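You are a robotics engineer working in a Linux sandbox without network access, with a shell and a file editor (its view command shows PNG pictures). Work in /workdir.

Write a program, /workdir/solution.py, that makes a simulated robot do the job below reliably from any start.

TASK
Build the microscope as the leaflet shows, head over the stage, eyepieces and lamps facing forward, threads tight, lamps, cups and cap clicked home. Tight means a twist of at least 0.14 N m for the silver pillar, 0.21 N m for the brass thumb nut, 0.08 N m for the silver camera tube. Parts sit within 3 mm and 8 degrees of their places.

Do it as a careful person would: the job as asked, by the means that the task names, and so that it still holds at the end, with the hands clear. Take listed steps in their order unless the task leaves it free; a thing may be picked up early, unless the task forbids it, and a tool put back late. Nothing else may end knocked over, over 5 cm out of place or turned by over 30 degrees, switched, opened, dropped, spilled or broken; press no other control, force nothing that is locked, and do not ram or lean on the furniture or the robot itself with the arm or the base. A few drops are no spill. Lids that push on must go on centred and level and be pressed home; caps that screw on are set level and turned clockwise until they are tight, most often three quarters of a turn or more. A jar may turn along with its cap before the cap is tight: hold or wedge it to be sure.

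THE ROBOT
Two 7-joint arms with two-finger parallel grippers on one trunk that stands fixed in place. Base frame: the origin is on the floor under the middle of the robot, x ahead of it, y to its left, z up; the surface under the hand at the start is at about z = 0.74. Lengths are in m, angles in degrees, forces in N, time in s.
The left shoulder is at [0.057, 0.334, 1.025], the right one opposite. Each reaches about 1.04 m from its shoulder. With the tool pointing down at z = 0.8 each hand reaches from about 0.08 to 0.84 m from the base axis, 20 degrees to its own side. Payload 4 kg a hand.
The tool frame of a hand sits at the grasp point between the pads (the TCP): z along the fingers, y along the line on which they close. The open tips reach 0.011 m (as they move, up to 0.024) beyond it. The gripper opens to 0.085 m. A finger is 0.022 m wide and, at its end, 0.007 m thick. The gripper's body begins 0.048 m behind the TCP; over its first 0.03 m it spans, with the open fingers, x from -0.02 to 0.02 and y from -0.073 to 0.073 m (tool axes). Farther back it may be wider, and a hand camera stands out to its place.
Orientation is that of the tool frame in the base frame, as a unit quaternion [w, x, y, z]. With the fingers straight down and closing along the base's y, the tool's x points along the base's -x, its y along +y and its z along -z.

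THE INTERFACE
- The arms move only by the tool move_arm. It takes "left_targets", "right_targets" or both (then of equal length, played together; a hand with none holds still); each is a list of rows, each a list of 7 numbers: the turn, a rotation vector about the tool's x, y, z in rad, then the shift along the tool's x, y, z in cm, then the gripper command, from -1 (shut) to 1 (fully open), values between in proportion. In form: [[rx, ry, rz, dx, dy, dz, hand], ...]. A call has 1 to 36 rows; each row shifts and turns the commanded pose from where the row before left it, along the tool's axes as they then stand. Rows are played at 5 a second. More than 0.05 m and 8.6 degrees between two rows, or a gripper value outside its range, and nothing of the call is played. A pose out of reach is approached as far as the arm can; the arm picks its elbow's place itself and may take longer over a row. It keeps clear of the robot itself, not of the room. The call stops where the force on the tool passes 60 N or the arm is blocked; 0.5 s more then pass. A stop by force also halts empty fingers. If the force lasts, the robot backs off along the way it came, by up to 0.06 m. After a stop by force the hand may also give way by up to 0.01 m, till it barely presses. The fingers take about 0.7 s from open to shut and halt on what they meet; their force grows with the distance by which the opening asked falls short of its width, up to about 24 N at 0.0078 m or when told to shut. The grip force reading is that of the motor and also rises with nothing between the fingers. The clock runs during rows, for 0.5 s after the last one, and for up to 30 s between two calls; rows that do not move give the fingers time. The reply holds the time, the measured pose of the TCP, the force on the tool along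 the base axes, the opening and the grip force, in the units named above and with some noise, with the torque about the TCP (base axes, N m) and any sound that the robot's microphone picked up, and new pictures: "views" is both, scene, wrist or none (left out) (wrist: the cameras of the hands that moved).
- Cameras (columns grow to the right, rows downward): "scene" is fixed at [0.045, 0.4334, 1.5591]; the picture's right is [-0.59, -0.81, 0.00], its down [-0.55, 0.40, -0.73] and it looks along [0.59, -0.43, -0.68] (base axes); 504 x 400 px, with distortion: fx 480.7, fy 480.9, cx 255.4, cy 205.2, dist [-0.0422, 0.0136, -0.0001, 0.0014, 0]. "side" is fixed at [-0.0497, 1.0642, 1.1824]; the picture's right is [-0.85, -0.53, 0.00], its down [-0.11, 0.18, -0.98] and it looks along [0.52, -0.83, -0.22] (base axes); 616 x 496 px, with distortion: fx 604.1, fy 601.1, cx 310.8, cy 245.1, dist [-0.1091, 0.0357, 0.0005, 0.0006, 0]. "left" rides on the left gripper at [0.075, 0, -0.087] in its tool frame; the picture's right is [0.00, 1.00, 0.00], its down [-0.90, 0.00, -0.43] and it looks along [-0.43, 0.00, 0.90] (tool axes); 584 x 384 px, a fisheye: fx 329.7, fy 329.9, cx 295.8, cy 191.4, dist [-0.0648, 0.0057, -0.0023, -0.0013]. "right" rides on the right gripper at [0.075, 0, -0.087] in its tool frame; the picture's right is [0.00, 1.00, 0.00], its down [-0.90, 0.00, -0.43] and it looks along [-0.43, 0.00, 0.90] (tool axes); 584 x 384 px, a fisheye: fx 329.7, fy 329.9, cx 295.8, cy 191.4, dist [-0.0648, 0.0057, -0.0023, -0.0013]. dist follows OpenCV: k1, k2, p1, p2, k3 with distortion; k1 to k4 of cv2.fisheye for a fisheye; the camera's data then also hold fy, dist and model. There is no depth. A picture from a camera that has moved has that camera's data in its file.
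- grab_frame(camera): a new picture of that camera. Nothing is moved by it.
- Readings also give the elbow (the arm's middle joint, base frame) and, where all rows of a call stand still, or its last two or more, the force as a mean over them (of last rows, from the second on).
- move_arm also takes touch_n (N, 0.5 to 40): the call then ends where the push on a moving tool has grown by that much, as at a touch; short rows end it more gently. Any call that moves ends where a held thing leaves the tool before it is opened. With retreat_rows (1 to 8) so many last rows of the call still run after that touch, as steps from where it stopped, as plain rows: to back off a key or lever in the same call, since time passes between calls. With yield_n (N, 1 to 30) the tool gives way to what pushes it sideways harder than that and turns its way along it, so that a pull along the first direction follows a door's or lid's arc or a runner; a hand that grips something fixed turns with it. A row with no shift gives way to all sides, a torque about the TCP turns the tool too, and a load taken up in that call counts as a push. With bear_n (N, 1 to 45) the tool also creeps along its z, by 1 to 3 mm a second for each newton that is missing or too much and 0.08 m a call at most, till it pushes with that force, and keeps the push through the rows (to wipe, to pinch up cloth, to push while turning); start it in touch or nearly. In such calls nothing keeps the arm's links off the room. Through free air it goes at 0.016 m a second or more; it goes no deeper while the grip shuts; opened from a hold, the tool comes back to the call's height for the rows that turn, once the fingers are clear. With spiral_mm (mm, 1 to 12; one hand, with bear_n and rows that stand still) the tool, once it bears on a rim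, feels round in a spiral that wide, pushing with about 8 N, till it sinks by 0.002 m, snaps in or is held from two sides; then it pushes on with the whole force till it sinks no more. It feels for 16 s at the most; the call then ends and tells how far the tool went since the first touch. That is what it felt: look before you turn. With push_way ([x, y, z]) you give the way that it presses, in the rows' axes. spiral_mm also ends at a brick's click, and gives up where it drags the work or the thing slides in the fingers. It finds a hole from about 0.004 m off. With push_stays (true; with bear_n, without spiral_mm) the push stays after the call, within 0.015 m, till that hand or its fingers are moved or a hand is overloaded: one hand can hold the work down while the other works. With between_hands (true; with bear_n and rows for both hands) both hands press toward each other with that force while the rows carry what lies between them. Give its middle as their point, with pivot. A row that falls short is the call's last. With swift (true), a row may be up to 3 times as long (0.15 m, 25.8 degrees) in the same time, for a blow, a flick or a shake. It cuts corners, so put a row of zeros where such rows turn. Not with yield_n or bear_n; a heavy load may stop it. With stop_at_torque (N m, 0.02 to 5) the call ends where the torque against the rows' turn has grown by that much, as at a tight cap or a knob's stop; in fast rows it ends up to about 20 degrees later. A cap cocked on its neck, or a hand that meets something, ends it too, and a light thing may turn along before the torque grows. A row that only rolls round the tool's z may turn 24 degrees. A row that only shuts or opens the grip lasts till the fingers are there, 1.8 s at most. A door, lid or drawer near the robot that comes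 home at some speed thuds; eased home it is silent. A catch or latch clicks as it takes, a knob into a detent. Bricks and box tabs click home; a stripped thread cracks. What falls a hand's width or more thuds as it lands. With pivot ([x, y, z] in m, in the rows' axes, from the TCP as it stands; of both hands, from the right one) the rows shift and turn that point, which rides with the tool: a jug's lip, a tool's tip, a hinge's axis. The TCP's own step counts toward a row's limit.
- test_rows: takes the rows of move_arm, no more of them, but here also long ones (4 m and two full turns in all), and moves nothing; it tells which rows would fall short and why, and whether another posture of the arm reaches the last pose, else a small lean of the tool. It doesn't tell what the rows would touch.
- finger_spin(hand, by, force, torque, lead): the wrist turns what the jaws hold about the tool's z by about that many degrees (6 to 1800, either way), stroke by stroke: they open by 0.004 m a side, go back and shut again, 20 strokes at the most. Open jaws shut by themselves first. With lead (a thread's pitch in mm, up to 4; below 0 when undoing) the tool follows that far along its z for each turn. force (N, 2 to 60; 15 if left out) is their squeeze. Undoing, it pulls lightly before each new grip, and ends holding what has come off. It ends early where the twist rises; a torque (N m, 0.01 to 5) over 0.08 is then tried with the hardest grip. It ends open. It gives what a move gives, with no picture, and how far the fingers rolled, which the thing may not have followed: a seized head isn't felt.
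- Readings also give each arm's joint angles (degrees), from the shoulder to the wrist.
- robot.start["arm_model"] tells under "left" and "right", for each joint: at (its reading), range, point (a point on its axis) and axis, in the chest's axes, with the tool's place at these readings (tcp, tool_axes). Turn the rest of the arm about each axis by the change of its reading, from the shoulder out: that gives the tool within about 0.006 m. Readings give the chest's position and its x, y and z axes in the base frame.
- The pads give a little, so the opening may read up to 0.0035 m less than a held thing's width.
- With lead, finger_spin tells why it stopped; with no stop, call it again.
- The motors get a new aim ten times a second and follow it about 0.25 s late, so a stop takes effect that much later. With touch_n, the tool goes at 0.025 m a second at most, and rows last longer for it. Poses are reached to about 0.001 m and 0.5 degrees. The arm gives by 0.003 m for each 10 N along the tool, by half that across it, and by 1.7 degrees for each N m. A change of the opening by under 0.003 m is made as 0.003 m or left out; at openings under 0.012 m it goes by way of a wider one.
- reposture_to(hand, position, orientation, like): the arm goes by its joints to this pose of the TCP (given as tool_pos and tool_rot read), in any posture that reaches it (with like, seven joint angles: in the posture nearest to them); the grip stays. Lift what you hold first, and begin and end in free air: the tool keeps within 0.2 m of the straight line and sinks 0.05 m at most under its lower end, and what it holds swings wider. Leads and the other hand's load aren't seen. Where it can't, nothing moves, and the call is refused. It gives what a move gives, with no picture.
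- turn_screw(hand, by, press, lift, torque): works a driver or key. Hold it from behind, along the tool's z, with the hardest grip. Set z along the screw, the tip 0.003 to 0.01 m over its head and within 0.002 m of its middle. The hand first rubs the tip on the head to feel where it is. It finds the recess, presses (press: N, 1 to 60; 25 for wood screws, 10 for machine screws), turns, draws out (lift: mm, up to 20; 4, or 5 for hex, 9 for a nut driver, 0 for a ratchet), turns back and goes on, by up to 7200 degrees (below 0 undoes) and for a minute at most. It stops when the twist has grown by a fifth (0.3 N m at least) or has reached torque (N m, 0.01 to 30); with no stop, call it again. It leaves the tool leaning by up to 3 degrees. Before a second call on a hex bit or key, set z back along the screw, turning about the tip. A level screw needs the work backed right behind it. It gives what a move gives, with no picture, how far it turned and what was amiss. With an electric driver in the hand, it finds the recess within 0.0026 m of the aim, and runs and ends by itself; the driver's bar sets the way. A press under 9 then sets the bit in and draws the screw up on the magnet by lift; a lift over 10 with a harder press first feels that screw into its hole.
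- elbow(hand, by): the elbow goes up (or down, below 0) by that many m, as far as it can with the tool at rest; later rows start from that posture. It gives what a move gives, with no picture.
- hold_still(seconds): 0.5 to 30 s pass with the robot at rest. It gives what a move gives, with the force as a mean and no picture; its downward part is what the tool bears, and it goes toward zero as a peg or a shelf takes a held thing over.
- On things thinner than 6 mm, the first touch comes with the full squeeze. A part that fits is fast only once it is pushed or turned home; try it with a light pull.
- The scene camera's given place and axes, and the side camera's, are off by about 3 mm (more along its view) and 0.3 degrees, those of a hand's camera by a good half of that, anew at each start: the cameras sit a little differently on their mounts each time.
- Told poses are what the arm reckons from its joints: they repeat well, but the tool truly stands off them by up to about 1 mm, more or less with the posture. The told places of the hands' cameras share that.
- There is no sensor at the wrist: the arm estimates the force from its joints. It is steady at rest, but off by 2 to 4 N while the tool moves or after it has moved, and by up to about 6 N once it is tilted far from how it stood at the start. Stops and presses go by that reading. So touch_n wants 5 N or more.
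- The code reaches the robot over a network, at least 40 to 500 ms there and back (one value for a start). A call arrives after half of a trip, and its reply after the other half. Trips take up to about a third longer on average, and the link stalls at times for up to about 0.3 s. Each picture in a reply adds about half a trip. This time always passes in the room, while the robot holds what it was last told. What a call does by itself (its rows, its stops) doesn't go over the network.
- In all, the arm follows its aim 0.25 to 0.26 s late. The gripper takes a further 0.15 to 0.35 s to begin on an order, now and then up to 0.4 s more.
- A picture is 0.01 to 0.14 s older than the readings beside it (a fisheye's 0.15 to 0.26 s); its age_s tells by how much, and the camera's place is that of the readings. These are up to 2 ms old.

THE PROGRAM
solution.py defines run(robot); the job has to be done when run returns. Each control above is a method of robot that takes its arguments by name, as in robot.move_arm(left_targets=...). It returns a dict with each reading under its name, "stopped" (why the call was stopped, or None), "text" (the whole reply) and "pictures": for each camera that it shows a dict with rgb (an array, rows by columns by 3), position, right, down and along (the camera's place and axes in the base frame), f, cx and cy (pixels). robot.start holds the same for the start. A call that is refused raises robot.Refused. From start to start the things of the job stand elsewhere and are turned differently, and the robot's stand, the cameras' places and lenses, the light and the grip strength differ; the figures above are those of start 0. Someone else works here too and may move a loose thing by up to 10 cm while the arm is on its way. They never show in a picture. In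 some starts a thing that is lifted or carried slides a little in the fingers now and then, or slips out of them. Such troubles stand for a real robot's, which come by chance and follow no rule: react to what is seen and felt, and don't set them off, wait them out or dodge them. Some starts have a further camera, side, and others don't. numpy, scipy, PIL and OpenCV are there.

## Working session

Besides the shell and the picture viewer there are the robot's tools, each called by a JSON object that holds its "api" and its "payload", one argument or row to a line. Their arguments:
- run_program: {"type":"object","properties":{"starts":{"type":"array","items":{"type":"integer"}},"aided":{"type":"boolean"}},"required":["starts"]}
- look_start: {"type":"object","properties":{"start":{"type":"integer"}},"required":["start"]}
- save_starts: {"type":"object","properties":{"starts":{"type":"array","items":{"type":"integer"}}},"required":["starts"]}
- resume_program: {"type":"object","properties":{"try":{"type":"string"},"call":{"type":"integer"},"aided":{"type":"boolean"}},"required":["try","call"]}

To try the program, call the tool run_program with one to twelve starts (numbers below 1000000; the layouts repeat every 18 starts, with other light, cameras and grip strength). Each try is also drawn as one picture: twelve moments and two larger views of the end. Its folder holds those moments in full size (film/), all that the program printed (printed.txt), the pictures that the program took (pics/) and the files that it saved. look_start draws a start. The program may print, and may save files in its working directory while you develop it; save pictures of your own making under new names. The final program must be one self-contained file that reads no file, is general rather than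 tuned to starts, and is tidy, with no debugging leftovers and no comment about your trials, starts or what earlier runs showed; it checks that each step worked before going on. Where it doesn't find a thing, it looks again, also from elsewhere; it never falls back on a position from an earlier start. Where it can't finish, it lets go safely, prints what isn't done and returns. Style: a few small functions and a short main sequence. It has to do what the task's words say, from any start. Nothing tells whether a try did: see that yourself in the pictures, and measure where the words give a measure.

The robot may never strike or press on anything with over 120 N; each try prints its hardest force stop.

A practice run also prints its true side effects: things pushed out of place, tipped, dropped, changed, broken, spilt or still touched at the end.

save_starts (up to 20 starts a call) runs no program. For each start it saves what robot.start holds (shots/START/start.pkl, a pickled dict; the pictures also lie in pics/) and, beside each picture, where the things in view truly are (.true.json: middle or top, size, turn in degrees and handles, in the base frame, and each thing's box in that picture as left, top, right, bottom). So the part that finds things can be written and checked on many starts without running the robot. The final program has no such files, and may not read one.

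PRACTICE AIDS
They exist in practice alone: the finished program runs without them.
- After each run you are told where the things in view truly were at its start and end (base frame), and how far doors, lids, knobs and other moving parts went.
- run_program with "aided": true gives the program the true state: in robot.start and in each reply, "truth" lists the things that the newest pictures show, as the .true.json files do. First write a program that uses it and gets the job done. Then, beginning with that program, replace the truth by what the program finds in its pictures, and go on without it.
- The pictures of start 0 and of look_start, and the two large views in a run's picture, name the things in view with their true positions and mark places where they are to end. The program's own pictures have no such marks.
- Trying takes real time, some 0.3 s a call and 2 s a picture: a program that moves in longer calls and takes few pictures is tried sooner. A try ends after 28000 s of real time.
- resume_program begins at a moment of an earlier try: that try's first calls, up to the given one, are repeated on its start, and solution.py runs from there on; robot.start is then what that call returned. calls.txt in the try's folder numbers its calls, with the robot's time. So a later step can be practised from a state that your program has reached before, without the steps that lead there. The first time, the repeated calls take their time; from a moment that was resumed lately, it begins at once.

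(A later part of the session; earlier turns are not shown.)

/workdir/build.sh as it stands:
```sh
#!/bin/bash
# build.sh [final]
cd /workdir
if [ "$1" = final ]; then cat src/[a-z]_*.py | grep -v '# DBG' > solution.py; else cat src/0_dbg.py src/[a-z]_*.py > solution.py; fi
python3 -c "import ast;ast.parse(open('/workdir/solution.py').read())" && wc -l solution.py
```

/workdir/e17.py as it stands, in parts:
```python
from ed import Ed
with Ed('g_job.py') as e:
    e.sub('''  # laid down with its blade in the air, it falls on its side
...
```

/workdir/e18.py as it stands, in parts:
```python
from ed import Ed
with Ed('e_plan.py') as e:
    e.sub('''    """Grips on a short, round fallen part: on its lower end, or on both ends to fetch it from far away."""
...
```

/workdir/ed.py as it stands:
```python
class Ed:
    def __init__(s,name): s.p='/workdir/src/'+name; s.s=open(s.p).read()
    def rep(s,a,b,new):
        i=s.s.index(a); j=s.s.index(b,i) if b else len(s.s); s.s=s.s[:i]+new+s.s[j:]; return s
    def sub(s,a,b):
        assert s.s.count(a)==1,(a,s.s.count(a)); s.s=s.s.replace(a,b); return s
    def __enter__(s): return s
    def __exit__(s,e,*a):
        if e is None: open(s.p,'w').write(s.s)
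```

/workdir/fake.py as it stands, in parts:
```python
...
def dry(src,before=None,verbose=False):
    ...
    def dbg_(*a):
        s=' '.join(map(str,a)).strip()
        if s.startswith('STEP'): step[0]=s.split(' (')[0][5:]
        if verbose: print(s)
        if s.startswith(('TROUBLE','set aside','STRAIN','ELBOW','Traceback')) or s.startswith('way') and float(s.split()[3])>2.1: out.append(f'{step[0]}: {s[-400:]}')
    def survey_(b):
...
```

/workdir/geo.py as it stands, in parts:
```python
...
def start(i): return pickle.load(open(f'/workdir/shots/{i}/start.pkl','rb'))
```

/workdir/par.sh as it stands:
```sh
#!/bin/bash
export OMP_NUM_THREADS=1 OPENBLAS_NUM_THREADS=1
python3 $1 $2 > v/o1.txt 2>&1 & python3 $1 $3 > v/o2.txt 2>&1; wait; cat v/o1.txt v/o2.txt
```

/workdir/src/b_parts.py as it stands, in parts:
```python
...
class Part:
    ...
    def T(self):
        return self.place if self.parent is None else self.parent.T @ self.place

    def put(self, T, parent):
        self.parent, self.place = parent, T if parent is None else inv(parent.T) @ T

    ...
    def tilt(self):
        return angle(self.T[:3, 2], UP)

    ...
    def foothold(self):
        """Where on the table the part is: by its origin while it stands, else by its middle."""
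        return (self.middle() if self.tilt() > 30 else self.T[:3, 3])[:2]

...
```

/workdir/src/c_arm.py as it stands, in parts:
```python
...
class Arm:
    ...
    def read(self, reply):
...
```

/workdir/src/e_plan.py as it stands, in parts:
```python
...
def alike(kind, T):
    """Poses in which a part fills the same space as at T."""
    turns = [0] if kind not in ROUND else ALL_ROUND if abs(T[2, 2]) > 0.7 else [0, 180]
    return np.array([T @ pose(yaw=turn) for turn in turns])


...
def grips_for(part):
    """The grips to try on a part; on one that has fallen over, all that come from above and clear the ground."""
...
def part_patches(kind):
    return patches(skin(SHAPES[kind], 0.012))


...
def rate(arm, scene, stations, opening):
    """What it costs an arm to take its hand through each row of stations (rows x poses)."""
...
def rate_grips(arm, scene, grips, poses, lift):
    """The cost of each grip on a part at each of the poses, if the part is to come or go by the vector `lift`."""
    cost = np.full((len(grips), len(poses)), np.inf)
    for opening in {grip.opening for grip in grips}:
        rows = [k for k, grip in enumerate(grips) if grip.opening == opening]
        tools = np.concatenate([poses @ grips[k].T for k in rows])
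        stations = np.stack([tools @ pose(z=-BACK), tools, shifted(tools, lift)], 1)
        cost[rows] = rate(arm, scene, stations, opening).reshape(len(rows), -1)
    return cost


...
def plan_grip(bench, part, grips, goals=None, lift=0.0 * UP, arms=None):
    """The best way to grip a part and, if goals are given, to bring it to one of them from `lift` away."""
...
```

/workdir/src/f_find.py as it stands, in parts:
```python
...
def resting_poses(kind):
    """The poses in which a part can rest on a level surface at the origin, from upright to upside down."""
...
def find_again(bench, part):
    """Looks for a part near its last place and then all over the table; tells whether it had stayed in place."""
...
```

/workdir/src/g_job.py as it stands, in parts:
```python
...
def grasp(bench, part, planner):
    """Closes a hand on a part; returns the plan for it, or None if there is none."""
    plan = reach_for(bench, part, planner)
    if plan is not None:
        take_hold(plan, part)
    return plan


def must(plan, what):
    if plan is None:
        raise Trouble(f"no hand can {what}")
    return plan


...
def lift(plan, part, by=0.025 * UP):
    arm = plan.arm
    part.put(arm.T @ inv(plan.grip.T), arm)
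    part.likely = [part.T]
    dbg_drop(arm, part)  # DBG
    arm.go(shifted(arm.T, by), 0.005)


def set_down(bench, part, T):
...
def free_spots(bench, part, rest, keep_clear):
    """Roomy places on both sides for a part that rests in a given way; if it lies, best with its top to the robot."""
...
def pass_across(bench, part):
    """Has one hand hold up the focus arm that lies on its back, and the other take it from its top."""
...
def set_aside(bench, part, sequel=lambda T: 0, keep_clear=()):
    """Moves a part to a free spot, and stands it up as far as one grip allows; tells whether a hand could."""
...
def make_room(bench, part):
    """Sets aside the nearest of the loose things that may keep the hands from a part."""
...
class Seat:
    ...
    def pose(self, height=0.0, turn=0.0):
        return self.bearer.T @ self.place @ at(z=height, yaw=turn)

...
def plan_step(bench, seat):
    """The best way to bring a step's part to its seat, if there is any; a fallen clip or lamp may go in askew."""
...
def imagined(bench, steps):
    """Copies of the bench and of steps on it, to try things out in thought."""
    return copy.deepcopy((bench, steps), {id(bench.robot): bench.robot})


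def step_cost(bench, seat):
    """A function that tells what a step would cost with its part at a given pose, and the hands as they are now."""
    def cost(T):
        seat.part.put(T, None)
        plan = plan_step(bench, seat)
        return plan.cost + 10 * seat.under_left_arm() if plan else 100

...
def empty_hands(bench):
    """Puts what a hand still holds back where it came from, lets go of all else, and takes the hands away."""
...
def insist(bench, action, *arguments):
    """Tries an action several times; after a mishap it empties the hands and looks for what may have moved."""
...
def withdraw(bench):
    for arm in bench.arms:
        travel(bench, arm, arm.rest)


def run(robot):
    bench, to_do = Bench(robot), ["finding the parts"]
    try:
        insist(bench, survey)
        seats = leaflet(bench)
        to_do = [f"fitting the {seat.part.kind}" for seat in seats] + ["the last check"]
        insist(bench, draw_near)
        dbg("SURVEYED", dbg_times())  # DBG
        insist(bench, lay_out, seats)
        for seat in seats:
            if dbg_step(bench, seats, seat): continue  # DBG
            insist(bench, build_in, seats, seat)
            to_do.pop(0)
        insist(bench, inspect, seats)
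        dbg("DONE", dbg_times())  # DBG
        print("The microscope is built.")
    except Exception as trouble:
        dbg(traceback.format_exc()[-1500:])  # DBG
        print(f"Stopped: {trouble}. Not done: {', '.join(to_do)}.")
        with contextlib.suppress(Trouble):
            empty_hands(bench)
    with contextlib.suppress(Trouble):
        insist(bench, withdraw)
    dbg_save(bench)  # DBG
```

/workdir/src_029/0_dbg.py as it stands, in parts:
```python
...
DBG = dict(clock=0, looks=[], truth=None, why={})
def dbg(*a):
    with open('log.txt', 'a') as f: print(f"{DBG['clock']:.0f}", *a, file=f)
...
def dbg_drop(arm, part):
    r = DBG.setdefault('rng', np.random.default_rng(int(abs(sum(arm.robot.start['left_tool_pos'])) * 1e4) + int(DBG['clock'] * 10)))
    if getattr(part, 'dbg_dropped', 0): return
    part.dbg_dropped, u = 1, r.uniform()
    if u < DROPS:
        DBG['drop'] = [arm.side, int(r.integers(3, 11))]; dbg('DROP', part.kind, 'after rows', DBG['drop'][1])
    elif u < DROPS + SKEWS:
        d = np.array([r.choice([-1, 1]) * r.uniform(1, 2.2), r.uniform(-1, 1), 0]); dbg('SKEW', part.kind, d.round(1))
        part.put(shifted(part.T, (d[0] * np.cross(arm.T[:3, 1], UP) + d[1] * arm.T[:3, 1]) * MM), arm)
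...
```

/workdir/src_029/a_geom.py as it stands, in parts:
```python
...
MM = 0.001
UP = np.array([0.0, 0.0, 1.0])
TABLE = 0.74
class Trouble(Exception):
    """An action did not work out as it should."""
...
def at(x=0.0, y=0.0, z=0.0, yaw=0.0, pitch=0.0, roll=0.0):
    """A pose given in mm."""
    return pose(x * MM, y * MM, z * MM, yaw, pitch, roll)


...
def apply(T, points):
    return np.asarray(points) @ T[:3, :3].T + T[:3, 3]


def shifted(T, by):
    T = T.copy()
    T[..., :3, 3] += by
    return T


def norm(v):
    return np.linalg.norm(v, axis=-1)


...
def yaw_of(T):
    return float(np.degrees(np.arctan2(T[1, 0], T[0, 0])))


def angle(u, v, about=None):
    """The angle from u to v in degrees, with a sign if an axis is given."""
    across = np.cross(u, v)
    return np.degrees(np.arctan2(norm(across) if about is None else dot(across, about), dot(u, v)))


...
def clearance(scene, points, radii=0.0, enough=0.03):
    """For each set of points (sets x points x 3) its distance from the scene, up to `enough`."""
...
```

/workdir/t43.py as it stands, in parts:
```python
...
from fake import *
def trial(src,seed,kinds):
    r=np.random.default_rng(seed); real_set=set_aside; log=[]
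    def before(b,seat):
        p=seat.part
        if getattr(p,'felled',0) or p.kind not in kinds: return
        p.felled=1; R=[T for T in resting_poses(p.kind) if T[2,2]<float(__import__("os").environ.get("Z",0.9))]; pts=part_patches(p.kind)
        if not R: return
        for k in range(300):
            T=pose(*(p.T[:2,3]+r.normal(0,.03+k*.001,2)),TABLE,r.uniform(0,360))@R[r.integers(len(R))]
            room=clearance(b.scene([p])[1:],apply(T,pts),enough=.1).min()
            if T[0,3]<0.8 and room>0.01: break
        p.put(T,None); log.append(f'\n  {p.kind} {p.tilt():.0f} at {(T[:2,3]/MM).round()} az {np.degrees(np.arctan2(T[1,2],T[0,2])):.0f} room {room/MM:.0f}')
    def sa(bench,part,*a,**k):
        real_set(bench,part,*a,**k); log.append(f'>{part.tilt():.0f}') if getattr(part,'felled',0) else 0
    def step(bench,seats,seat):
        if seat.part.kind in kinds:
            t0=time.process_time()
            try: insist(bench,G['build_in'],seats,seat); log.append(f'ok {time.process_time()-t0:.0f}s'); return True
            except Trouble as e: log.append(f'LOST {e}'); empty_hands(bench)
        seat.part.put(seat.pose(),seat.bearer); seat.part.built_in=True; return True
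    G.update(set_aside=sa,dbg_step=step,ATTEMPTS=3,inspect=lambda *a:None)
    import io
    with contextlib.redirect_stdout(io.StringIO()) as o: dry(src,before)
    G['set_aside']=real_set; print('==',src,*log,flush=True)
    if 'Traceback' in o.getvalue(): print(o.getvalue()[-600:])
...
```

```bash
cd /workdir && grep -h DONE runs/029_*/log.txt; ls -l --time-style=+%H:%M runs/029_*/log.txt | awk '{print $6,$7}'; cat sm.py | head -40; sed -n 45,75p dev.py
```

```text
2010 DONE (wall 3401 cpu 156)
2117 DONE (wall 3280 cpu 200)
3423 DONE (wall 5200 cpu 573)
2510 DONE (wall 3717 cpu 256)
1858 DONE (wall 3010 cpu 147)
1925 DONE (wall 3120 cpu 158)
2314 DONE (wall 3646 cpu 357)
1771 DONE (wall 3073 cpu 178)
1861 DONE (wall 3019 cpu 173)
2598 DONE (wall 3745 cpu 339)
1897 DONE (wall 3120 cpu 165)
20:14 runs/029_start129/log.txt
20:13 runs/029_start130/log.txt
20:43 runs/029_start131/log.txt
20:12 runs/029_start132/log.txt
20:19 runs/029_start133/log.txt
20:08 runs/029_start134/log.txt
20:10 runs/029_start135/log.txt
20:17 runs/029_start136/log.txt
20:09 runs/029_start137/log.txt
20:07 runs/029_start138/log.txt
20:21 runs/029_start139/log.txt
20:10 runs/029_start140/log.txt
import sys,glob,re
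# sm.py RUN [starts] : anomalies only
run=int(sys.argv[1]); dirs=[f'runs/{run:03d}_start{s}' for s in sys.argv[2:]] or sorted(glob.glob(f'runs/{run:03d}_start*'))
def num(s): return [float(x) for x in re.findall(r'-?\d+\.?\d*',s)]
for d in dirs:
    print('==',d.split('start')[1]); step=''; out=[]; nfind=0
    for l in open(d+'/log.txt'):
        l=re.sub(r'\(wall.*','',l)
        l=re.sub(r'\s+',' ',l.strip()).replace('[ ','[').replace(' ]',']').replace('-0.0','0').replace(' 0.0 ',' 0 '); t,_,r=l.partition(' ')
        if r.startswith('STEP'): step=r[5:].split(' (')[0]; continue
        keep=r.startswith(('TROUBLE','SLID','find_again','set aside','DONE','DROP','RESCUE','LOST','SURVEYED','draw near','aligned','head ')) and not r.startswith('head [') or 'Error' in l
        if r.startswith('TRUTH'): keep=True; r=r[5:]
        if r.startswith('!') and 'hardest' not in r[:14] and 'since the first' not in r and 'snap' not in r and 'touch' not in r and 'torque asked' not in r and 'spiral' not in r and 'bore on' not in r and 'felt' not in r: keep=True
        if r.startswith('way') and num(r)[0]>1.6: keep=True
        if r.startswith(('seated','tight')):
            v=num(r); keep=max(abs(v[0]),abs(v[1]))>1.5 or (abs(v[2])>2.2 and not(r.startswith('seated') and step in('pillar','nut','tube')))
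        if r.startswith('sight'):
            v=num(r.split(']')[1]); keep=v[1]<0.2 or v[0]<0.3; r=r.split(' :')[0]
        if nfind and re.match(r'[a-z ]+ \[.*tilt',r): keep=True
        nfind+=r.startswith('find_again')
        if keep:
            s=f'{step}: {r[:110]}'
            if out and out[-1][1]==s: out[-1][2]+=1
            else: out.append([t,s,1])
    for t,s,n in out[:int(__import__("os").environ.get("N",28))]: print(t,s,f'x{n}'*(n>1))
    ims=list(ims)
    while len(ims)%cols: ims.append(ims[0]*0)
    cv2.imwrite(out,np.vstack([np.hstack(ims[i:i+cols]) for i in range(0,len(ims),cols)]))
class Fake: Refused=KeyError
def looks_of(run,st):
    d=f'/workdir/runs/{run:03d}_start{st}'; L=pickle.load(open(d+'/looks.pkl','rb'))
    fs=[f for f in sorted(glob.glob(d+'/pics/*.png'),key=lambda f:int(f.split('/')[-1].split('_')[0])) if '/000_' not in f and 'scene' not in f.split('/')[-1]]
    assert len(fs)==len(L),(len(fs),len(L))
    for l,f in zip(L,fs): l['file']=f
    return L
def bench_of(st,l):
    R=Fake(); R.start=geo.start(st%18); b=Bench(R); arms={a.side:a for a in b.arms}
    A=arms[l['side']]; O=b.other(A); A.T,A.q,A.width,A.mount=l['T'],l['q'],l['width'],l['mount']; O.T,O.q,O.width=l['oT'],l['oq'],l['owidth']
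    b.parts=[Part(k,T) for k,T,_,_ in l['parts']]
    for p,(k,T,par,built) in zip(b.parts,l['parts']):
        p.built_in=built
        if par is not None: p.put(T,arms[par] if isinstance(par,str) else b.parts[par])
    for p,(k,T,par,built) in zip(b.parts,l['parts']): p.put(T,p.parent)
    b.wall=min([b.wall]+[p.T[1,3]-0.13 for p in b.parts])
    return b,A
def picture_of(b,l):
    A=[a for a in b.arms if a.side==l['side']][0]; O=b.other(A); keep=(A.T,A.q,A.width,O.T,O.q,O.width)
    A.T,A.q,A.width=l['T'],l['q'],l['width']; O.T,O.q,O.width=l['oT'],l['oq'],l['owidth']
    raw=cv2.imread(l['file'])[:,:,::-1].copy()
    p=Picture(dict(l['shot'],rgb=raw),A,placed(hand_shape(A.width),A.T)+O.body()); p.raw=raw
    A.T,A.q,A.width,O.T,O.q,O.width=keep
    return p
```

```bash
cd /workdir && export OMP_NUM_THREADS=1 && python3 - <<'E'
import geo
for s in (0,1,2,3,5,6,7,8,10,12,14,16): print(s, geo.start(s)['left_tool_pos'])
E
cp src/0_dbg.py v/0_dbg_plain.py
cat > src/0_test.py <<'E'
TESTS = {}
def dbg_spots(bench, part, rest):
    S = free_spots(bench, part, rest, ())
    if abs(rest[2, 2]) < .9 or part.kind == 'clip':
        scene, outline = bench.scene([part])[1:], part_patches(part.kind).reshape(-1, 3)
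        S = [shifted(pose(yaw=y) @ shifted(T, -T[:3, 3]), T[:3, 3]) for T in S[:12:3] + S[1:12:3] for y in range(0, 360, 45)]
        S = [T for T in S if clearance(scene, apply(T, outline)[None])[0] > .015]
    return np.concatenate([alike(part.kind, T) for T in S[:64 if abs(rest[2, 2]) < .9 or part.kind == 'clip' else 4]])
def dbg_move(bench, part, goals):
    plan = must(grasp(bench, part, lambda: plan_grip(bench, part, grips_for(part), goals, .025 * UP)), 'harness move')
    lift(plan, part); dbg('   harness to', (plan.goal[:3, 3] / MM).round(), f"tilt {angle(plan.goal[:3, 2], UP):.0f}"); set_down(bench, part, plan.goal)
def dbg_lay(bench, part):
    R = resting_poses(part.kind); want = R[-1] if part.kind != 'clip' else R[4]
    side = [T for T in R if abs(T[2, 2]) < .3 and (part.kind != 'clip' or abs(T[2, 1]) > .9)]
    for _ in range(4):
        if part.tilt() > 120: return
        goals = dbg_spots(bench, part, want)
        if plan_grip(bench, part, grips_for(part), goals, .025 * UP): dbg_move(bench, part, goals); continue
        mid, here, found = np.concatenate([dbg_spots(bench, part, T) for T in side]), (part.T, part.parent), None
        for k in range(10):
            plan = plan_grip(bench, part, grips_for(part), mid, .025 * UP)
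            if plan is None: break
            part.put(plan.goal, None); ok = plan_grip(bench, part, grips_for(part), goals, .025 * UP); part.put(*here)
            found = plan.goal if ok or found is None else found
            if ok: break
            mid = mid[np.array([angle(T[:3, 2], plan.goal[:3, 2]) > 20 or (T[1, 3] * plan.goal[1, 3] < 0) or abs(T[2, 1] - plan.goal[2, 1]) > .5 and part.kind == 'clip' for T in mid])]
            if not len(mid): break
        if found is None: raise Trouble('harness has no way')
        dbg_move(bench, part, found[None])
def dbg_flip(bench, part):
    global KNOB_TOPS, KNOB_BOTTOMS
    if part.tilt() > 120: return
    KNOB_TOPS, KNOB_BOTTOMS = KNOB_BOTTOMS, KNOB_TOPS
    try: plan = must(pass_across(bench, part), 'flip')
    finally: KNOB_TOPS, KNOB_BOTTOMS = KNOB_BOTTOMS, KNOB_TOPS
    goals = np.array(free_spots(bench, part, resting_poses(part.kind)[-1], ()))
    plan = must(plan_grip(bench, part, [plan.grip], goals, .025 * UP, [plan.arm]), 'flip down'); set_down(bench, part, plan.goal)
def dbg_topple(bench, part):
    if part.tilt() > 30: return
    r = np.random.default_rng(int(DBG['clock'] * 10)); outline = part_patches(part.kind).reshape(-1, 3)
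    for _ in range(12):
        rest = pose(pitch=r.uniform(45, 65)) @ pose(yaw=r.uniform(0, 360)) if part.kind == 'head' else pose(roll=r.choice([-1, 1]) * r.uniform(45, 75))
        rest = shifted(rest, (0.012 - apply(rest, outline)[:, 2].min()) * UP); goals = dbg_spots(bench, part, rest)
        if plan_grip(bench, part, grips_for(part), goals, .025 * UP): return dbg_move(bench, part, goals)
def dbg_rescue(bench, seats, seat):
    for _ in range(6):
        if seat.part.tilt() < 30: return
        future, then = imagined(bench, seats)
        for s in then[:seats.index(seat)]: s.part.put(s.pose(), s.bearer)
        if not set_aside(bench, seat.part, step_cost(future, then[seats.index(seat)])): make_room(bench, seat.part)
    raise Trouble('no rescue')
def dbg_test(bench, seats):
    key = min(TESTS, key=lambda k: norm(np.subtract(k, bench.robot.start['left_tool_pos']))); done = []
    for word in TESTS[key].split():
        if DBG['clock'] > 1500: break
        kind, _, how = word.replace('_', ' ').partition(':'); seat = next(s for s in seats if s.part.kind == kind and not any(s is d for d in done)); part = seat.part; done.append(seat)
        try:
            if how:
                dbg('DROP', word); insist(bench, {'lay': dbg_lay, 'flip': dbg_flip, 'topple': dbg_topple}[how], part)
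                dbg('DROP done', word, (part.T[:3, 3] / MM).round(), f'{part.tilt():.0f}'); withdraw(bench)
                if not getattr(bench.robot, 'hold', 0):
                    part.put(pose(*(part.foothold() + [.03, -.02]), TABLE), None); part.likely = []; find_again(bench, part)
            if kind in ('nut', 'cap', 'cup', 'camera', 'eyepiece'): insist(bench, dbg_rescue, seats, seat)
            else: insist(bench, build_in, seats, seat)
            if how: dbg('RESCUE ok', word)
        except Trouble as e:
            dbg('LOST', word, e); part.in_doubt = False; empty_hands(bench)
            if kind in ('pillar', 'sleeve', 'ring', 'focus arm'): break
    raise Trouble('test over')
E
python3 - <<'E'
import geo
B='pillar sleeve ring '
M={0:B+'focus_arm:flip head:topple',1:B+'focus_arm:flip head:topple',2:B+'focus_arm:flip head:topple',3:B+'focus_arm:topple head:topple',5:B+'focus_arm:topple head:topple',6:B+'focus_arm:topple head:topple',
7:'clip:lay clip:lay cap:lay',8:'clip:lay clip:lay nut:lay',10:'nut:lay cup:lay clip:lay',12:'cap:lay camera:lay cup:lay',14:'eyepiece:lay cup:lay nut:lay',16:'camera:lay cap:lay eyepiece:lay'}
s=open('src/0_test.py').read().replace('TESTS = {}','TESTS = '+repr({tuple(float(v) for v in geo.start(k)['left_tool_pos']):m for k,m in M.items()}))
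open('src/0_test.py','w').write(s)
from ed import Ed
with Ed('g_job.py') as e:
    e.sub('''        insist(bench, lay_out, seats)
''','''        dbg_test(bench, seats) if 'TESTS' in globals() else 0  # DBG
        insist(bench, lay_out, seats)
''')
E
sed -i 's#cat src/0_dbg.py src#cat src/0_*.py src#' build.sh
sed -i "s/if s.startswith(('TROUBLE','set aside'/if s.startswith(('DROP','LOST','RESCUE','TROUBLE','set aside'/" fake.py
timeout 570 ./par.sh fake.py "0 3 7 12" "1 5 10 16" | cut -c1-700
```

```text
0 [0.5173, 0.2967, 1.0097]
1 [0.5145, 0.1741, 1.0234]
2 [0.4213, 0.1841, 1.0677]
3 [0.5098, 0.1879, 1.0353]
5 [0.464, 0.2831, 1.0916]
6 [0.5337, 0.101, 1.0206]
7 [0.5366, 0.0873, 1.0191]
8 [0.533, 0.1061, 0.9972]
10 [0.4908, 0.2335, 1.0373]
12 [0.4532, 0.0779, 1.0596]
14 [0.5143, 0.3462, 1.0859]
16 [0.5463, 0.3066, 0.9845]
== 0 clock 673 calls 227 cpu 16 | ring: DROP focus_arm:flip | ring: DROP done focus_arm:flip [ 440. -380.  791.] 178 | focus arm: set aside focus arm | focus arm: RESCUE ok focus_arm:flip | focus arm: DROP head:topple | focus arm: DROP done head:topple [480. 220. 773.] 58 | head: RESCUE ok head:topple | head: Traceback (most recent call last):
  File "<string>", line 2151, in run
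  File "<string>", line 133, in dbg_test
dev.Trouble: test over | Stopped: test over. Not done: fitting the plate, fitting the clip, fitting the clip, fitting the pillar, fitting the lamp, fitting the lamp, fitting t
== 3 clock 602 calls 200 cpu 19 | ring: DROP focus_arm:topple | ring: DROP done focus_arm:topple [360. 180. 778.] 48 | focus arm: RESCUE ok focus_arm:topple | focus arm: DROP head:topple | focus arm: DROP done head:topple [520. 220. 771.] 53 | head: RESCUE ok head:topple | head: Traceback (most recent call last):
  File "<string>", line 2151, in run
  File "<string>", line 133, in dbg_test
dev.Trouble: test over | Stopped: test over. Not done: fitting the plate, fitting the clip, fitting the clip, fitting the pillar, fitting the lamp, fitting the lamp, fitting t
== 7 clock 101 calls 124 cpu 35 | : DROP clip:lay | : TROUBLE harness has no way | : LOST clip:lay harness has no way | : DROP cap:lay | : LOST cap:lay harness has no way | : Traceback (most recent call last):
  File "<string>", line 2151, in run
  File "<string>", line 133, in dbg_test
dev.Trouble: test over | Stopped: test over. Not done: fitting the plate, fitting the clip, fitting the clip, fitting the pillar, fitting the lamp, fitting the lamp, fitting t
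== 1 clock 784 calls 279 cpu 36 | : set aside nut | : set aside eyepiece | ring: DROP focus_arm:flip | ring: DROP done focus_arm:flip [400. 180. 791.] 178 | focus arm: set aside focus arm | focus arm: RESCUE ok focus_arm:flip | focus arm: DROP head:topple | focus arm: DROP done head:topple [480. 140. 774.] 62 | head: STRAIN right 5.6 [-14.  60.   0.  68. -69. 115. 133.] | head: RESCUE ok head:topple | head: Traceback (most recent call last):
  File "<string>", line 2151, in run
  File "<string>", line 133, in dbg_test
dev.Trouble: test over | Stopped: test over. Not done: fitting the plate, fitting the clip, fitting the clip, fitting the pillar, fitting the lamp, fitting the lamp, fitting t | head: STRAIN right 100.0 [-17.  75.   2.  56. -66. 117. 138.] | head: STRAIN right 25.5 [-17.  71.   5.  59. -64. 116. 134.]
== 5 clock 581 calls 190 cpu 14 | ring: DROP focus_arm:topple | ring: DROP done focus_arm:topple [560. 380. 778.] 48 | focus arm: RESCUE ok focus_arm:topple | focus arm: DROP head:topple | focus arm: DROP done head:topple [440. 260. 769.] 46 | head: RESCUE ok head:topple | head: Traceback (most recent call last):
  File "<string>", line 2151, in run
  File "<string>", line 133, in dbg_test
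dev.Trouble: test over | Stopped: test over. Not done: fitting the plate, fitting the clip, fitting the clip, fitting the pillar, fitting the lamp, fitting the lamp, fitting t
== 10 clock 458 calls 270 cpu 230 | : set aside cup | : DROP nut:lay | : DROP done nut:lay [360. 140. 754.] 180 | : set aside nut | : RESCUE ok nut:lay | : DROP cup:lay | : DROP done cup:lay [ 480. -220.  756.] 180 | : RESCUE ok cup:lay | : DROP clip:lay | : TROUBLE harness has no way | : LOST clip:lay harness has no way | : Traceback (most recent call last):
  File "<string>", line 2151, in run
  File "<string>", line 133, in dbg_test
dev.Trouble: test over | Stopped: test over. Not done: fitting the plate, fitting the clip, fitting the clip, fitting the pillar, fitting the lamp, fitting the lamp, fitting t./par.sh: line 3: 19466 Killed                     python3 $1 $3 > v/o2.txt 2>&1
./par.sh: line 4: 19465 Killed                     python3 $1 $2 > v/o1.txt 2>&1
```

```bash
cd /workdir && export OMP_NUM_THREADS=1 && cat > e19.py <<'E'
from ed import Ed
with Ed('e_plan.py') as e:
    e.sub('''        cost[rows] = rate(arm, scene, stations, opening).reshape(len(rows), -1)
''','''        costs = [rate(arm, scene, stations[k:k + 1500], opening) for k in range(0, len(stations), 1500)]
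        cost[rows] = np.concatenate(costs).reshape(len(rows), -1)
''')
E
python3 e19.py; sed -i "s/^def trial(src,seed,kinds):/G.pop('TESTS',None)\ndef trial(src,seed,kinds):/" t43.py; echo "import resource; print('peak MB',resource.getrusage(0).ru_maxrss//1000)" >> t43.py;  Z=-0.5 timeout 570 ./par.sh t43.py "0/1/cap,cup 1/2/cap" "3/3/camera,eyepiece,head 5/4/cap" 2>&1 | cut -c1-160
```

```text
== 0 
  cap 180 at [ 430. -187.] az 52 room 28 >90 ok 40s 
  cup 180 at [ 353. -272.] az 152 room 100 >75 ok 38s 
  cup 180 at [ 595. -459.] az -162 room 74 >75 ok 45s
== 1 
  cap 180 at [ 690. -506.] az -67 room 63 >90 ok 31s
peak MB 529
== 3 
  head 145 at [534. 233.] az -72 room 48 >80 >0 ok 118s 
  camera 180 at [ 438. -419.] az 156 room 91 >90 ok 100s 
  eyepiece 180 at [ 436. -286.] az -96 room 100 >89 ok 138s 
  eyepiece 180 at [ 685. -500.] az -174 room 100 ok 4s
== 5 
  cap 180 at [ 705. -317.] az -9 room 48 >90 ok 53s
peak MB 433
```

```bash
cd /workdir && export OMP_NUM_THREADS=1 && python3 - <<'E'
s=open('src/0_test.py').read()
s=s.replace("""    for _ in range(4):
        if part.tilt() > 120: return
        goals = dbg_spots(bench, part, want)
""","""    if part.kind in ('clip', 'cap'): side, want = [shifted(T, .012 * UP) for T in side], shifted(want, (.012 if part.kind == 'clip' else .003) * UP)
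    if part.kind == 'clip': want = at(z=48, pitch=150) @ at(yaw=90)
    for _ in range(4):
        if part.tilt() > 120: return
        goals = dbg_spots(bench, part, want)
        if part.kind == 'clip': goals = np.concatenate([goals, goals @ at(yaw=180)])
""").replace("S[:12:3] + S[1:12:3]","S[:12:6] + S[1:12:6]")
open('src/0_test.py','w').write(s)
E
timeout 570 ./par.sh fake.py "7 12" "8 16" | sed 's/Traceback.*//; /^  File/d; s/Stopped.*//' | cut -c1-700
```

```text
(no output)
```

```bash
cd /workdir; pkill -f fake.py; cat v/o1.txt v/o2.txt | cut -c1-300; export OMP_NUM_THREADS=1; (V=1 timeout 200 python3 -u fake.py 7 > v/o1.txt 2>&1 &  V=1 timeout 200 python3 -u fake.py 12 > v/o2.txt 2>&1; wait); grep -E 'DROP|harness|LOST|RESCUE|TROUBLE|to \[' v/o1.txt v/o2.txt | cut -c1-150
```

```text
== 8 clock 263 calls 187 cpu 60 | : DROP clip:lay | : TROUBLE harness has no way | : LOST clip:lay harness has no way | : DROP nut:lay | : DROP done nut:lay [ 440. -300.  754.] 180 | : set aside nut | : RESCUE ok nut:lay | : Traceback (most recent call last):
  File "<string>", line 2155, in run
  File "<string>", line 136, in dbg_test
dev.Trouble: test over | Stopped: test over. Not done: fitting the plate, fitting the clip, fitting the clip, fitting the pillar, fitting the lamp, fitting the lamp, fitting t
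v/o1.txt:DROP clip:lay
v/o1.txt:TROUBLE harness has no way
v/o1.txt:TROUBLE harness has no way
v/o1.txt:TROUBLE harness has no way
v/o1.txt:TROUBLE harness has no way
v/o1.txt:TROUBLE harness has no way
v/o1.txt:TROUBLE harness has no way
v/o1.txt:TROUBLE harness has no way
v/o1.txt:TROUBLE harness has no way
v/o1.txt:LOST clip:lay harness has no way
v/o1.txt:DROP clip:lay
v/o1.txt:TROUBLE harness has no way
v/o1.txt:TROUBLE harness has no way
v/o1.txt:TROUBLE harness has no way
v/o1.txt:TROUBLE harness has no way
v/o1.txt:TROUBLE harness has no way
v/o1.txt:TROUBLE harness has no way
v/o1.txt:TROUBLE harness has no way
v/o1.txt:TROUBLE harness has no way
v/o1.txt:LOST clip:lay harness has no way
v/o1.txt:DROP cap:lay
v/o1.txt:harness to [440. 220. 760.] tilt 90
v/o1.txt:harness to [ 400. -220.  759.] tilt 180
v/o1.txt:DROP done cap:lay [ 400. -220.  759.] 180
v/o2.txt:DROP cap:lay
v/o2.txt:harness to [ 400. -180.  760.] tilt 90
v/o2.txt:harness to [480. 220. 759.] tilt 180
v/o2.txt:DROP done cap:lay [480. 220. 759.] 180
```

```bash
cd /workdir && export OMP_NUM_THREADS=1 && python3 - <<'E'
s=open('src/0_test.py').read()
s=s.replace("""    if part.kind == 'clip': want = at(z=48, pitch=150) @ at(yaw=90)
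""","""    if part.kind == 'clip': want, side = at(z=52, pitch=140) @ at(yaw=90), [at(z=20, pitch=-90) @ at(yaw=y) for y in (-20, 20)]
""").replace("""        if not set_aside(bench, seat.part, step_cost(future, then[seats.index(seat)])): make_room(bench, seat.part)
""","""        if seat.part.tilt() < 120 and plan_step(future, then[seats.index(seat)]): return
        if not set_aside(bench, seat.part, step_cost(future, then[seats.index(seat)])): make_room(bench, seat.part)
""").replace("""set_down(bench, part, plan.goal)
def dbg_lay""","""set_down(bench, part, plan.goal)
    if getattr(bench.robot, 'hold', 0) and part.kind == 'clip' and part.tilt() < 120: part.put(pose(*part.T[:2, 3], TABLE, yaw_of(part.T[:, 2:]) - yaw_of(resting_poses('clip')[2][:, 2:])) @ resting_poses('clip')[2], None)
def dbg_lay""")
open('src/0_test.py','w').write(s)
E
(V=1 timeout 100 python3 -u fake.py 7 > v/o1.txt 2>&1 &  V=1 timeout 100 python3 -u fake.py 12 > v/o2.txt 2>&1; wait); grep -E 'DROP|harness|LOST|RESCUE|TROUBLE|to \[' v/o1.txt v/o2.txt | cut -c1-150 | uniq
```

```text
v/o1.txt:DROP clip:lay
v/o1.txt:harness to [ 360. -180.  760.] tilt 90
v/o1.txt:harness to [440. 220. 792.] tilt 140
v/o1.txt:DROP done clip:lay [440. 220. 792.] 140
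v/o1.txt:to [440. 180. 770.] tilt 90
v/o1.txt:RESCUE ok clip:lay
v/o1.txt:DROP clip:lay
v/o1.txt:harness to [ 360. -180.  760.] tilt 90
v/o1.txt:harness to [440. 220. 792.] tilt 140
v/o1.txt:DROP done clip:lay [440. 220. 792.] 140
v/o1.txt:to [480. 260. 770.] tilt 90
v/o1.txt:RESCUE ok clip:lay
v/o1.txt:DROP cap:lay
v/o1.txt:harness to [440. 220. 760.] tilt 90
v/o1.txt:harness to [ 400. -220.  759.] tilt 180
v/o1.txt:DROP done cap:lay [ 400. -220.  759.] 180
v/o2.txt:DROP cap:lay
v/o2.txt:harness to [ 400. -180.  760.] tilt 90
v/o2.txt:harness to [480. 220. 759.] tilt 180
v/o2.txt:DROP done cap:lay [480. 220. 759.] 180
```

```bash
cd /workdir && pkill -f fake.py; ./build.sh && rm -rf src_030 && cp -r src src_030
```

```text
2173 solution.py
```

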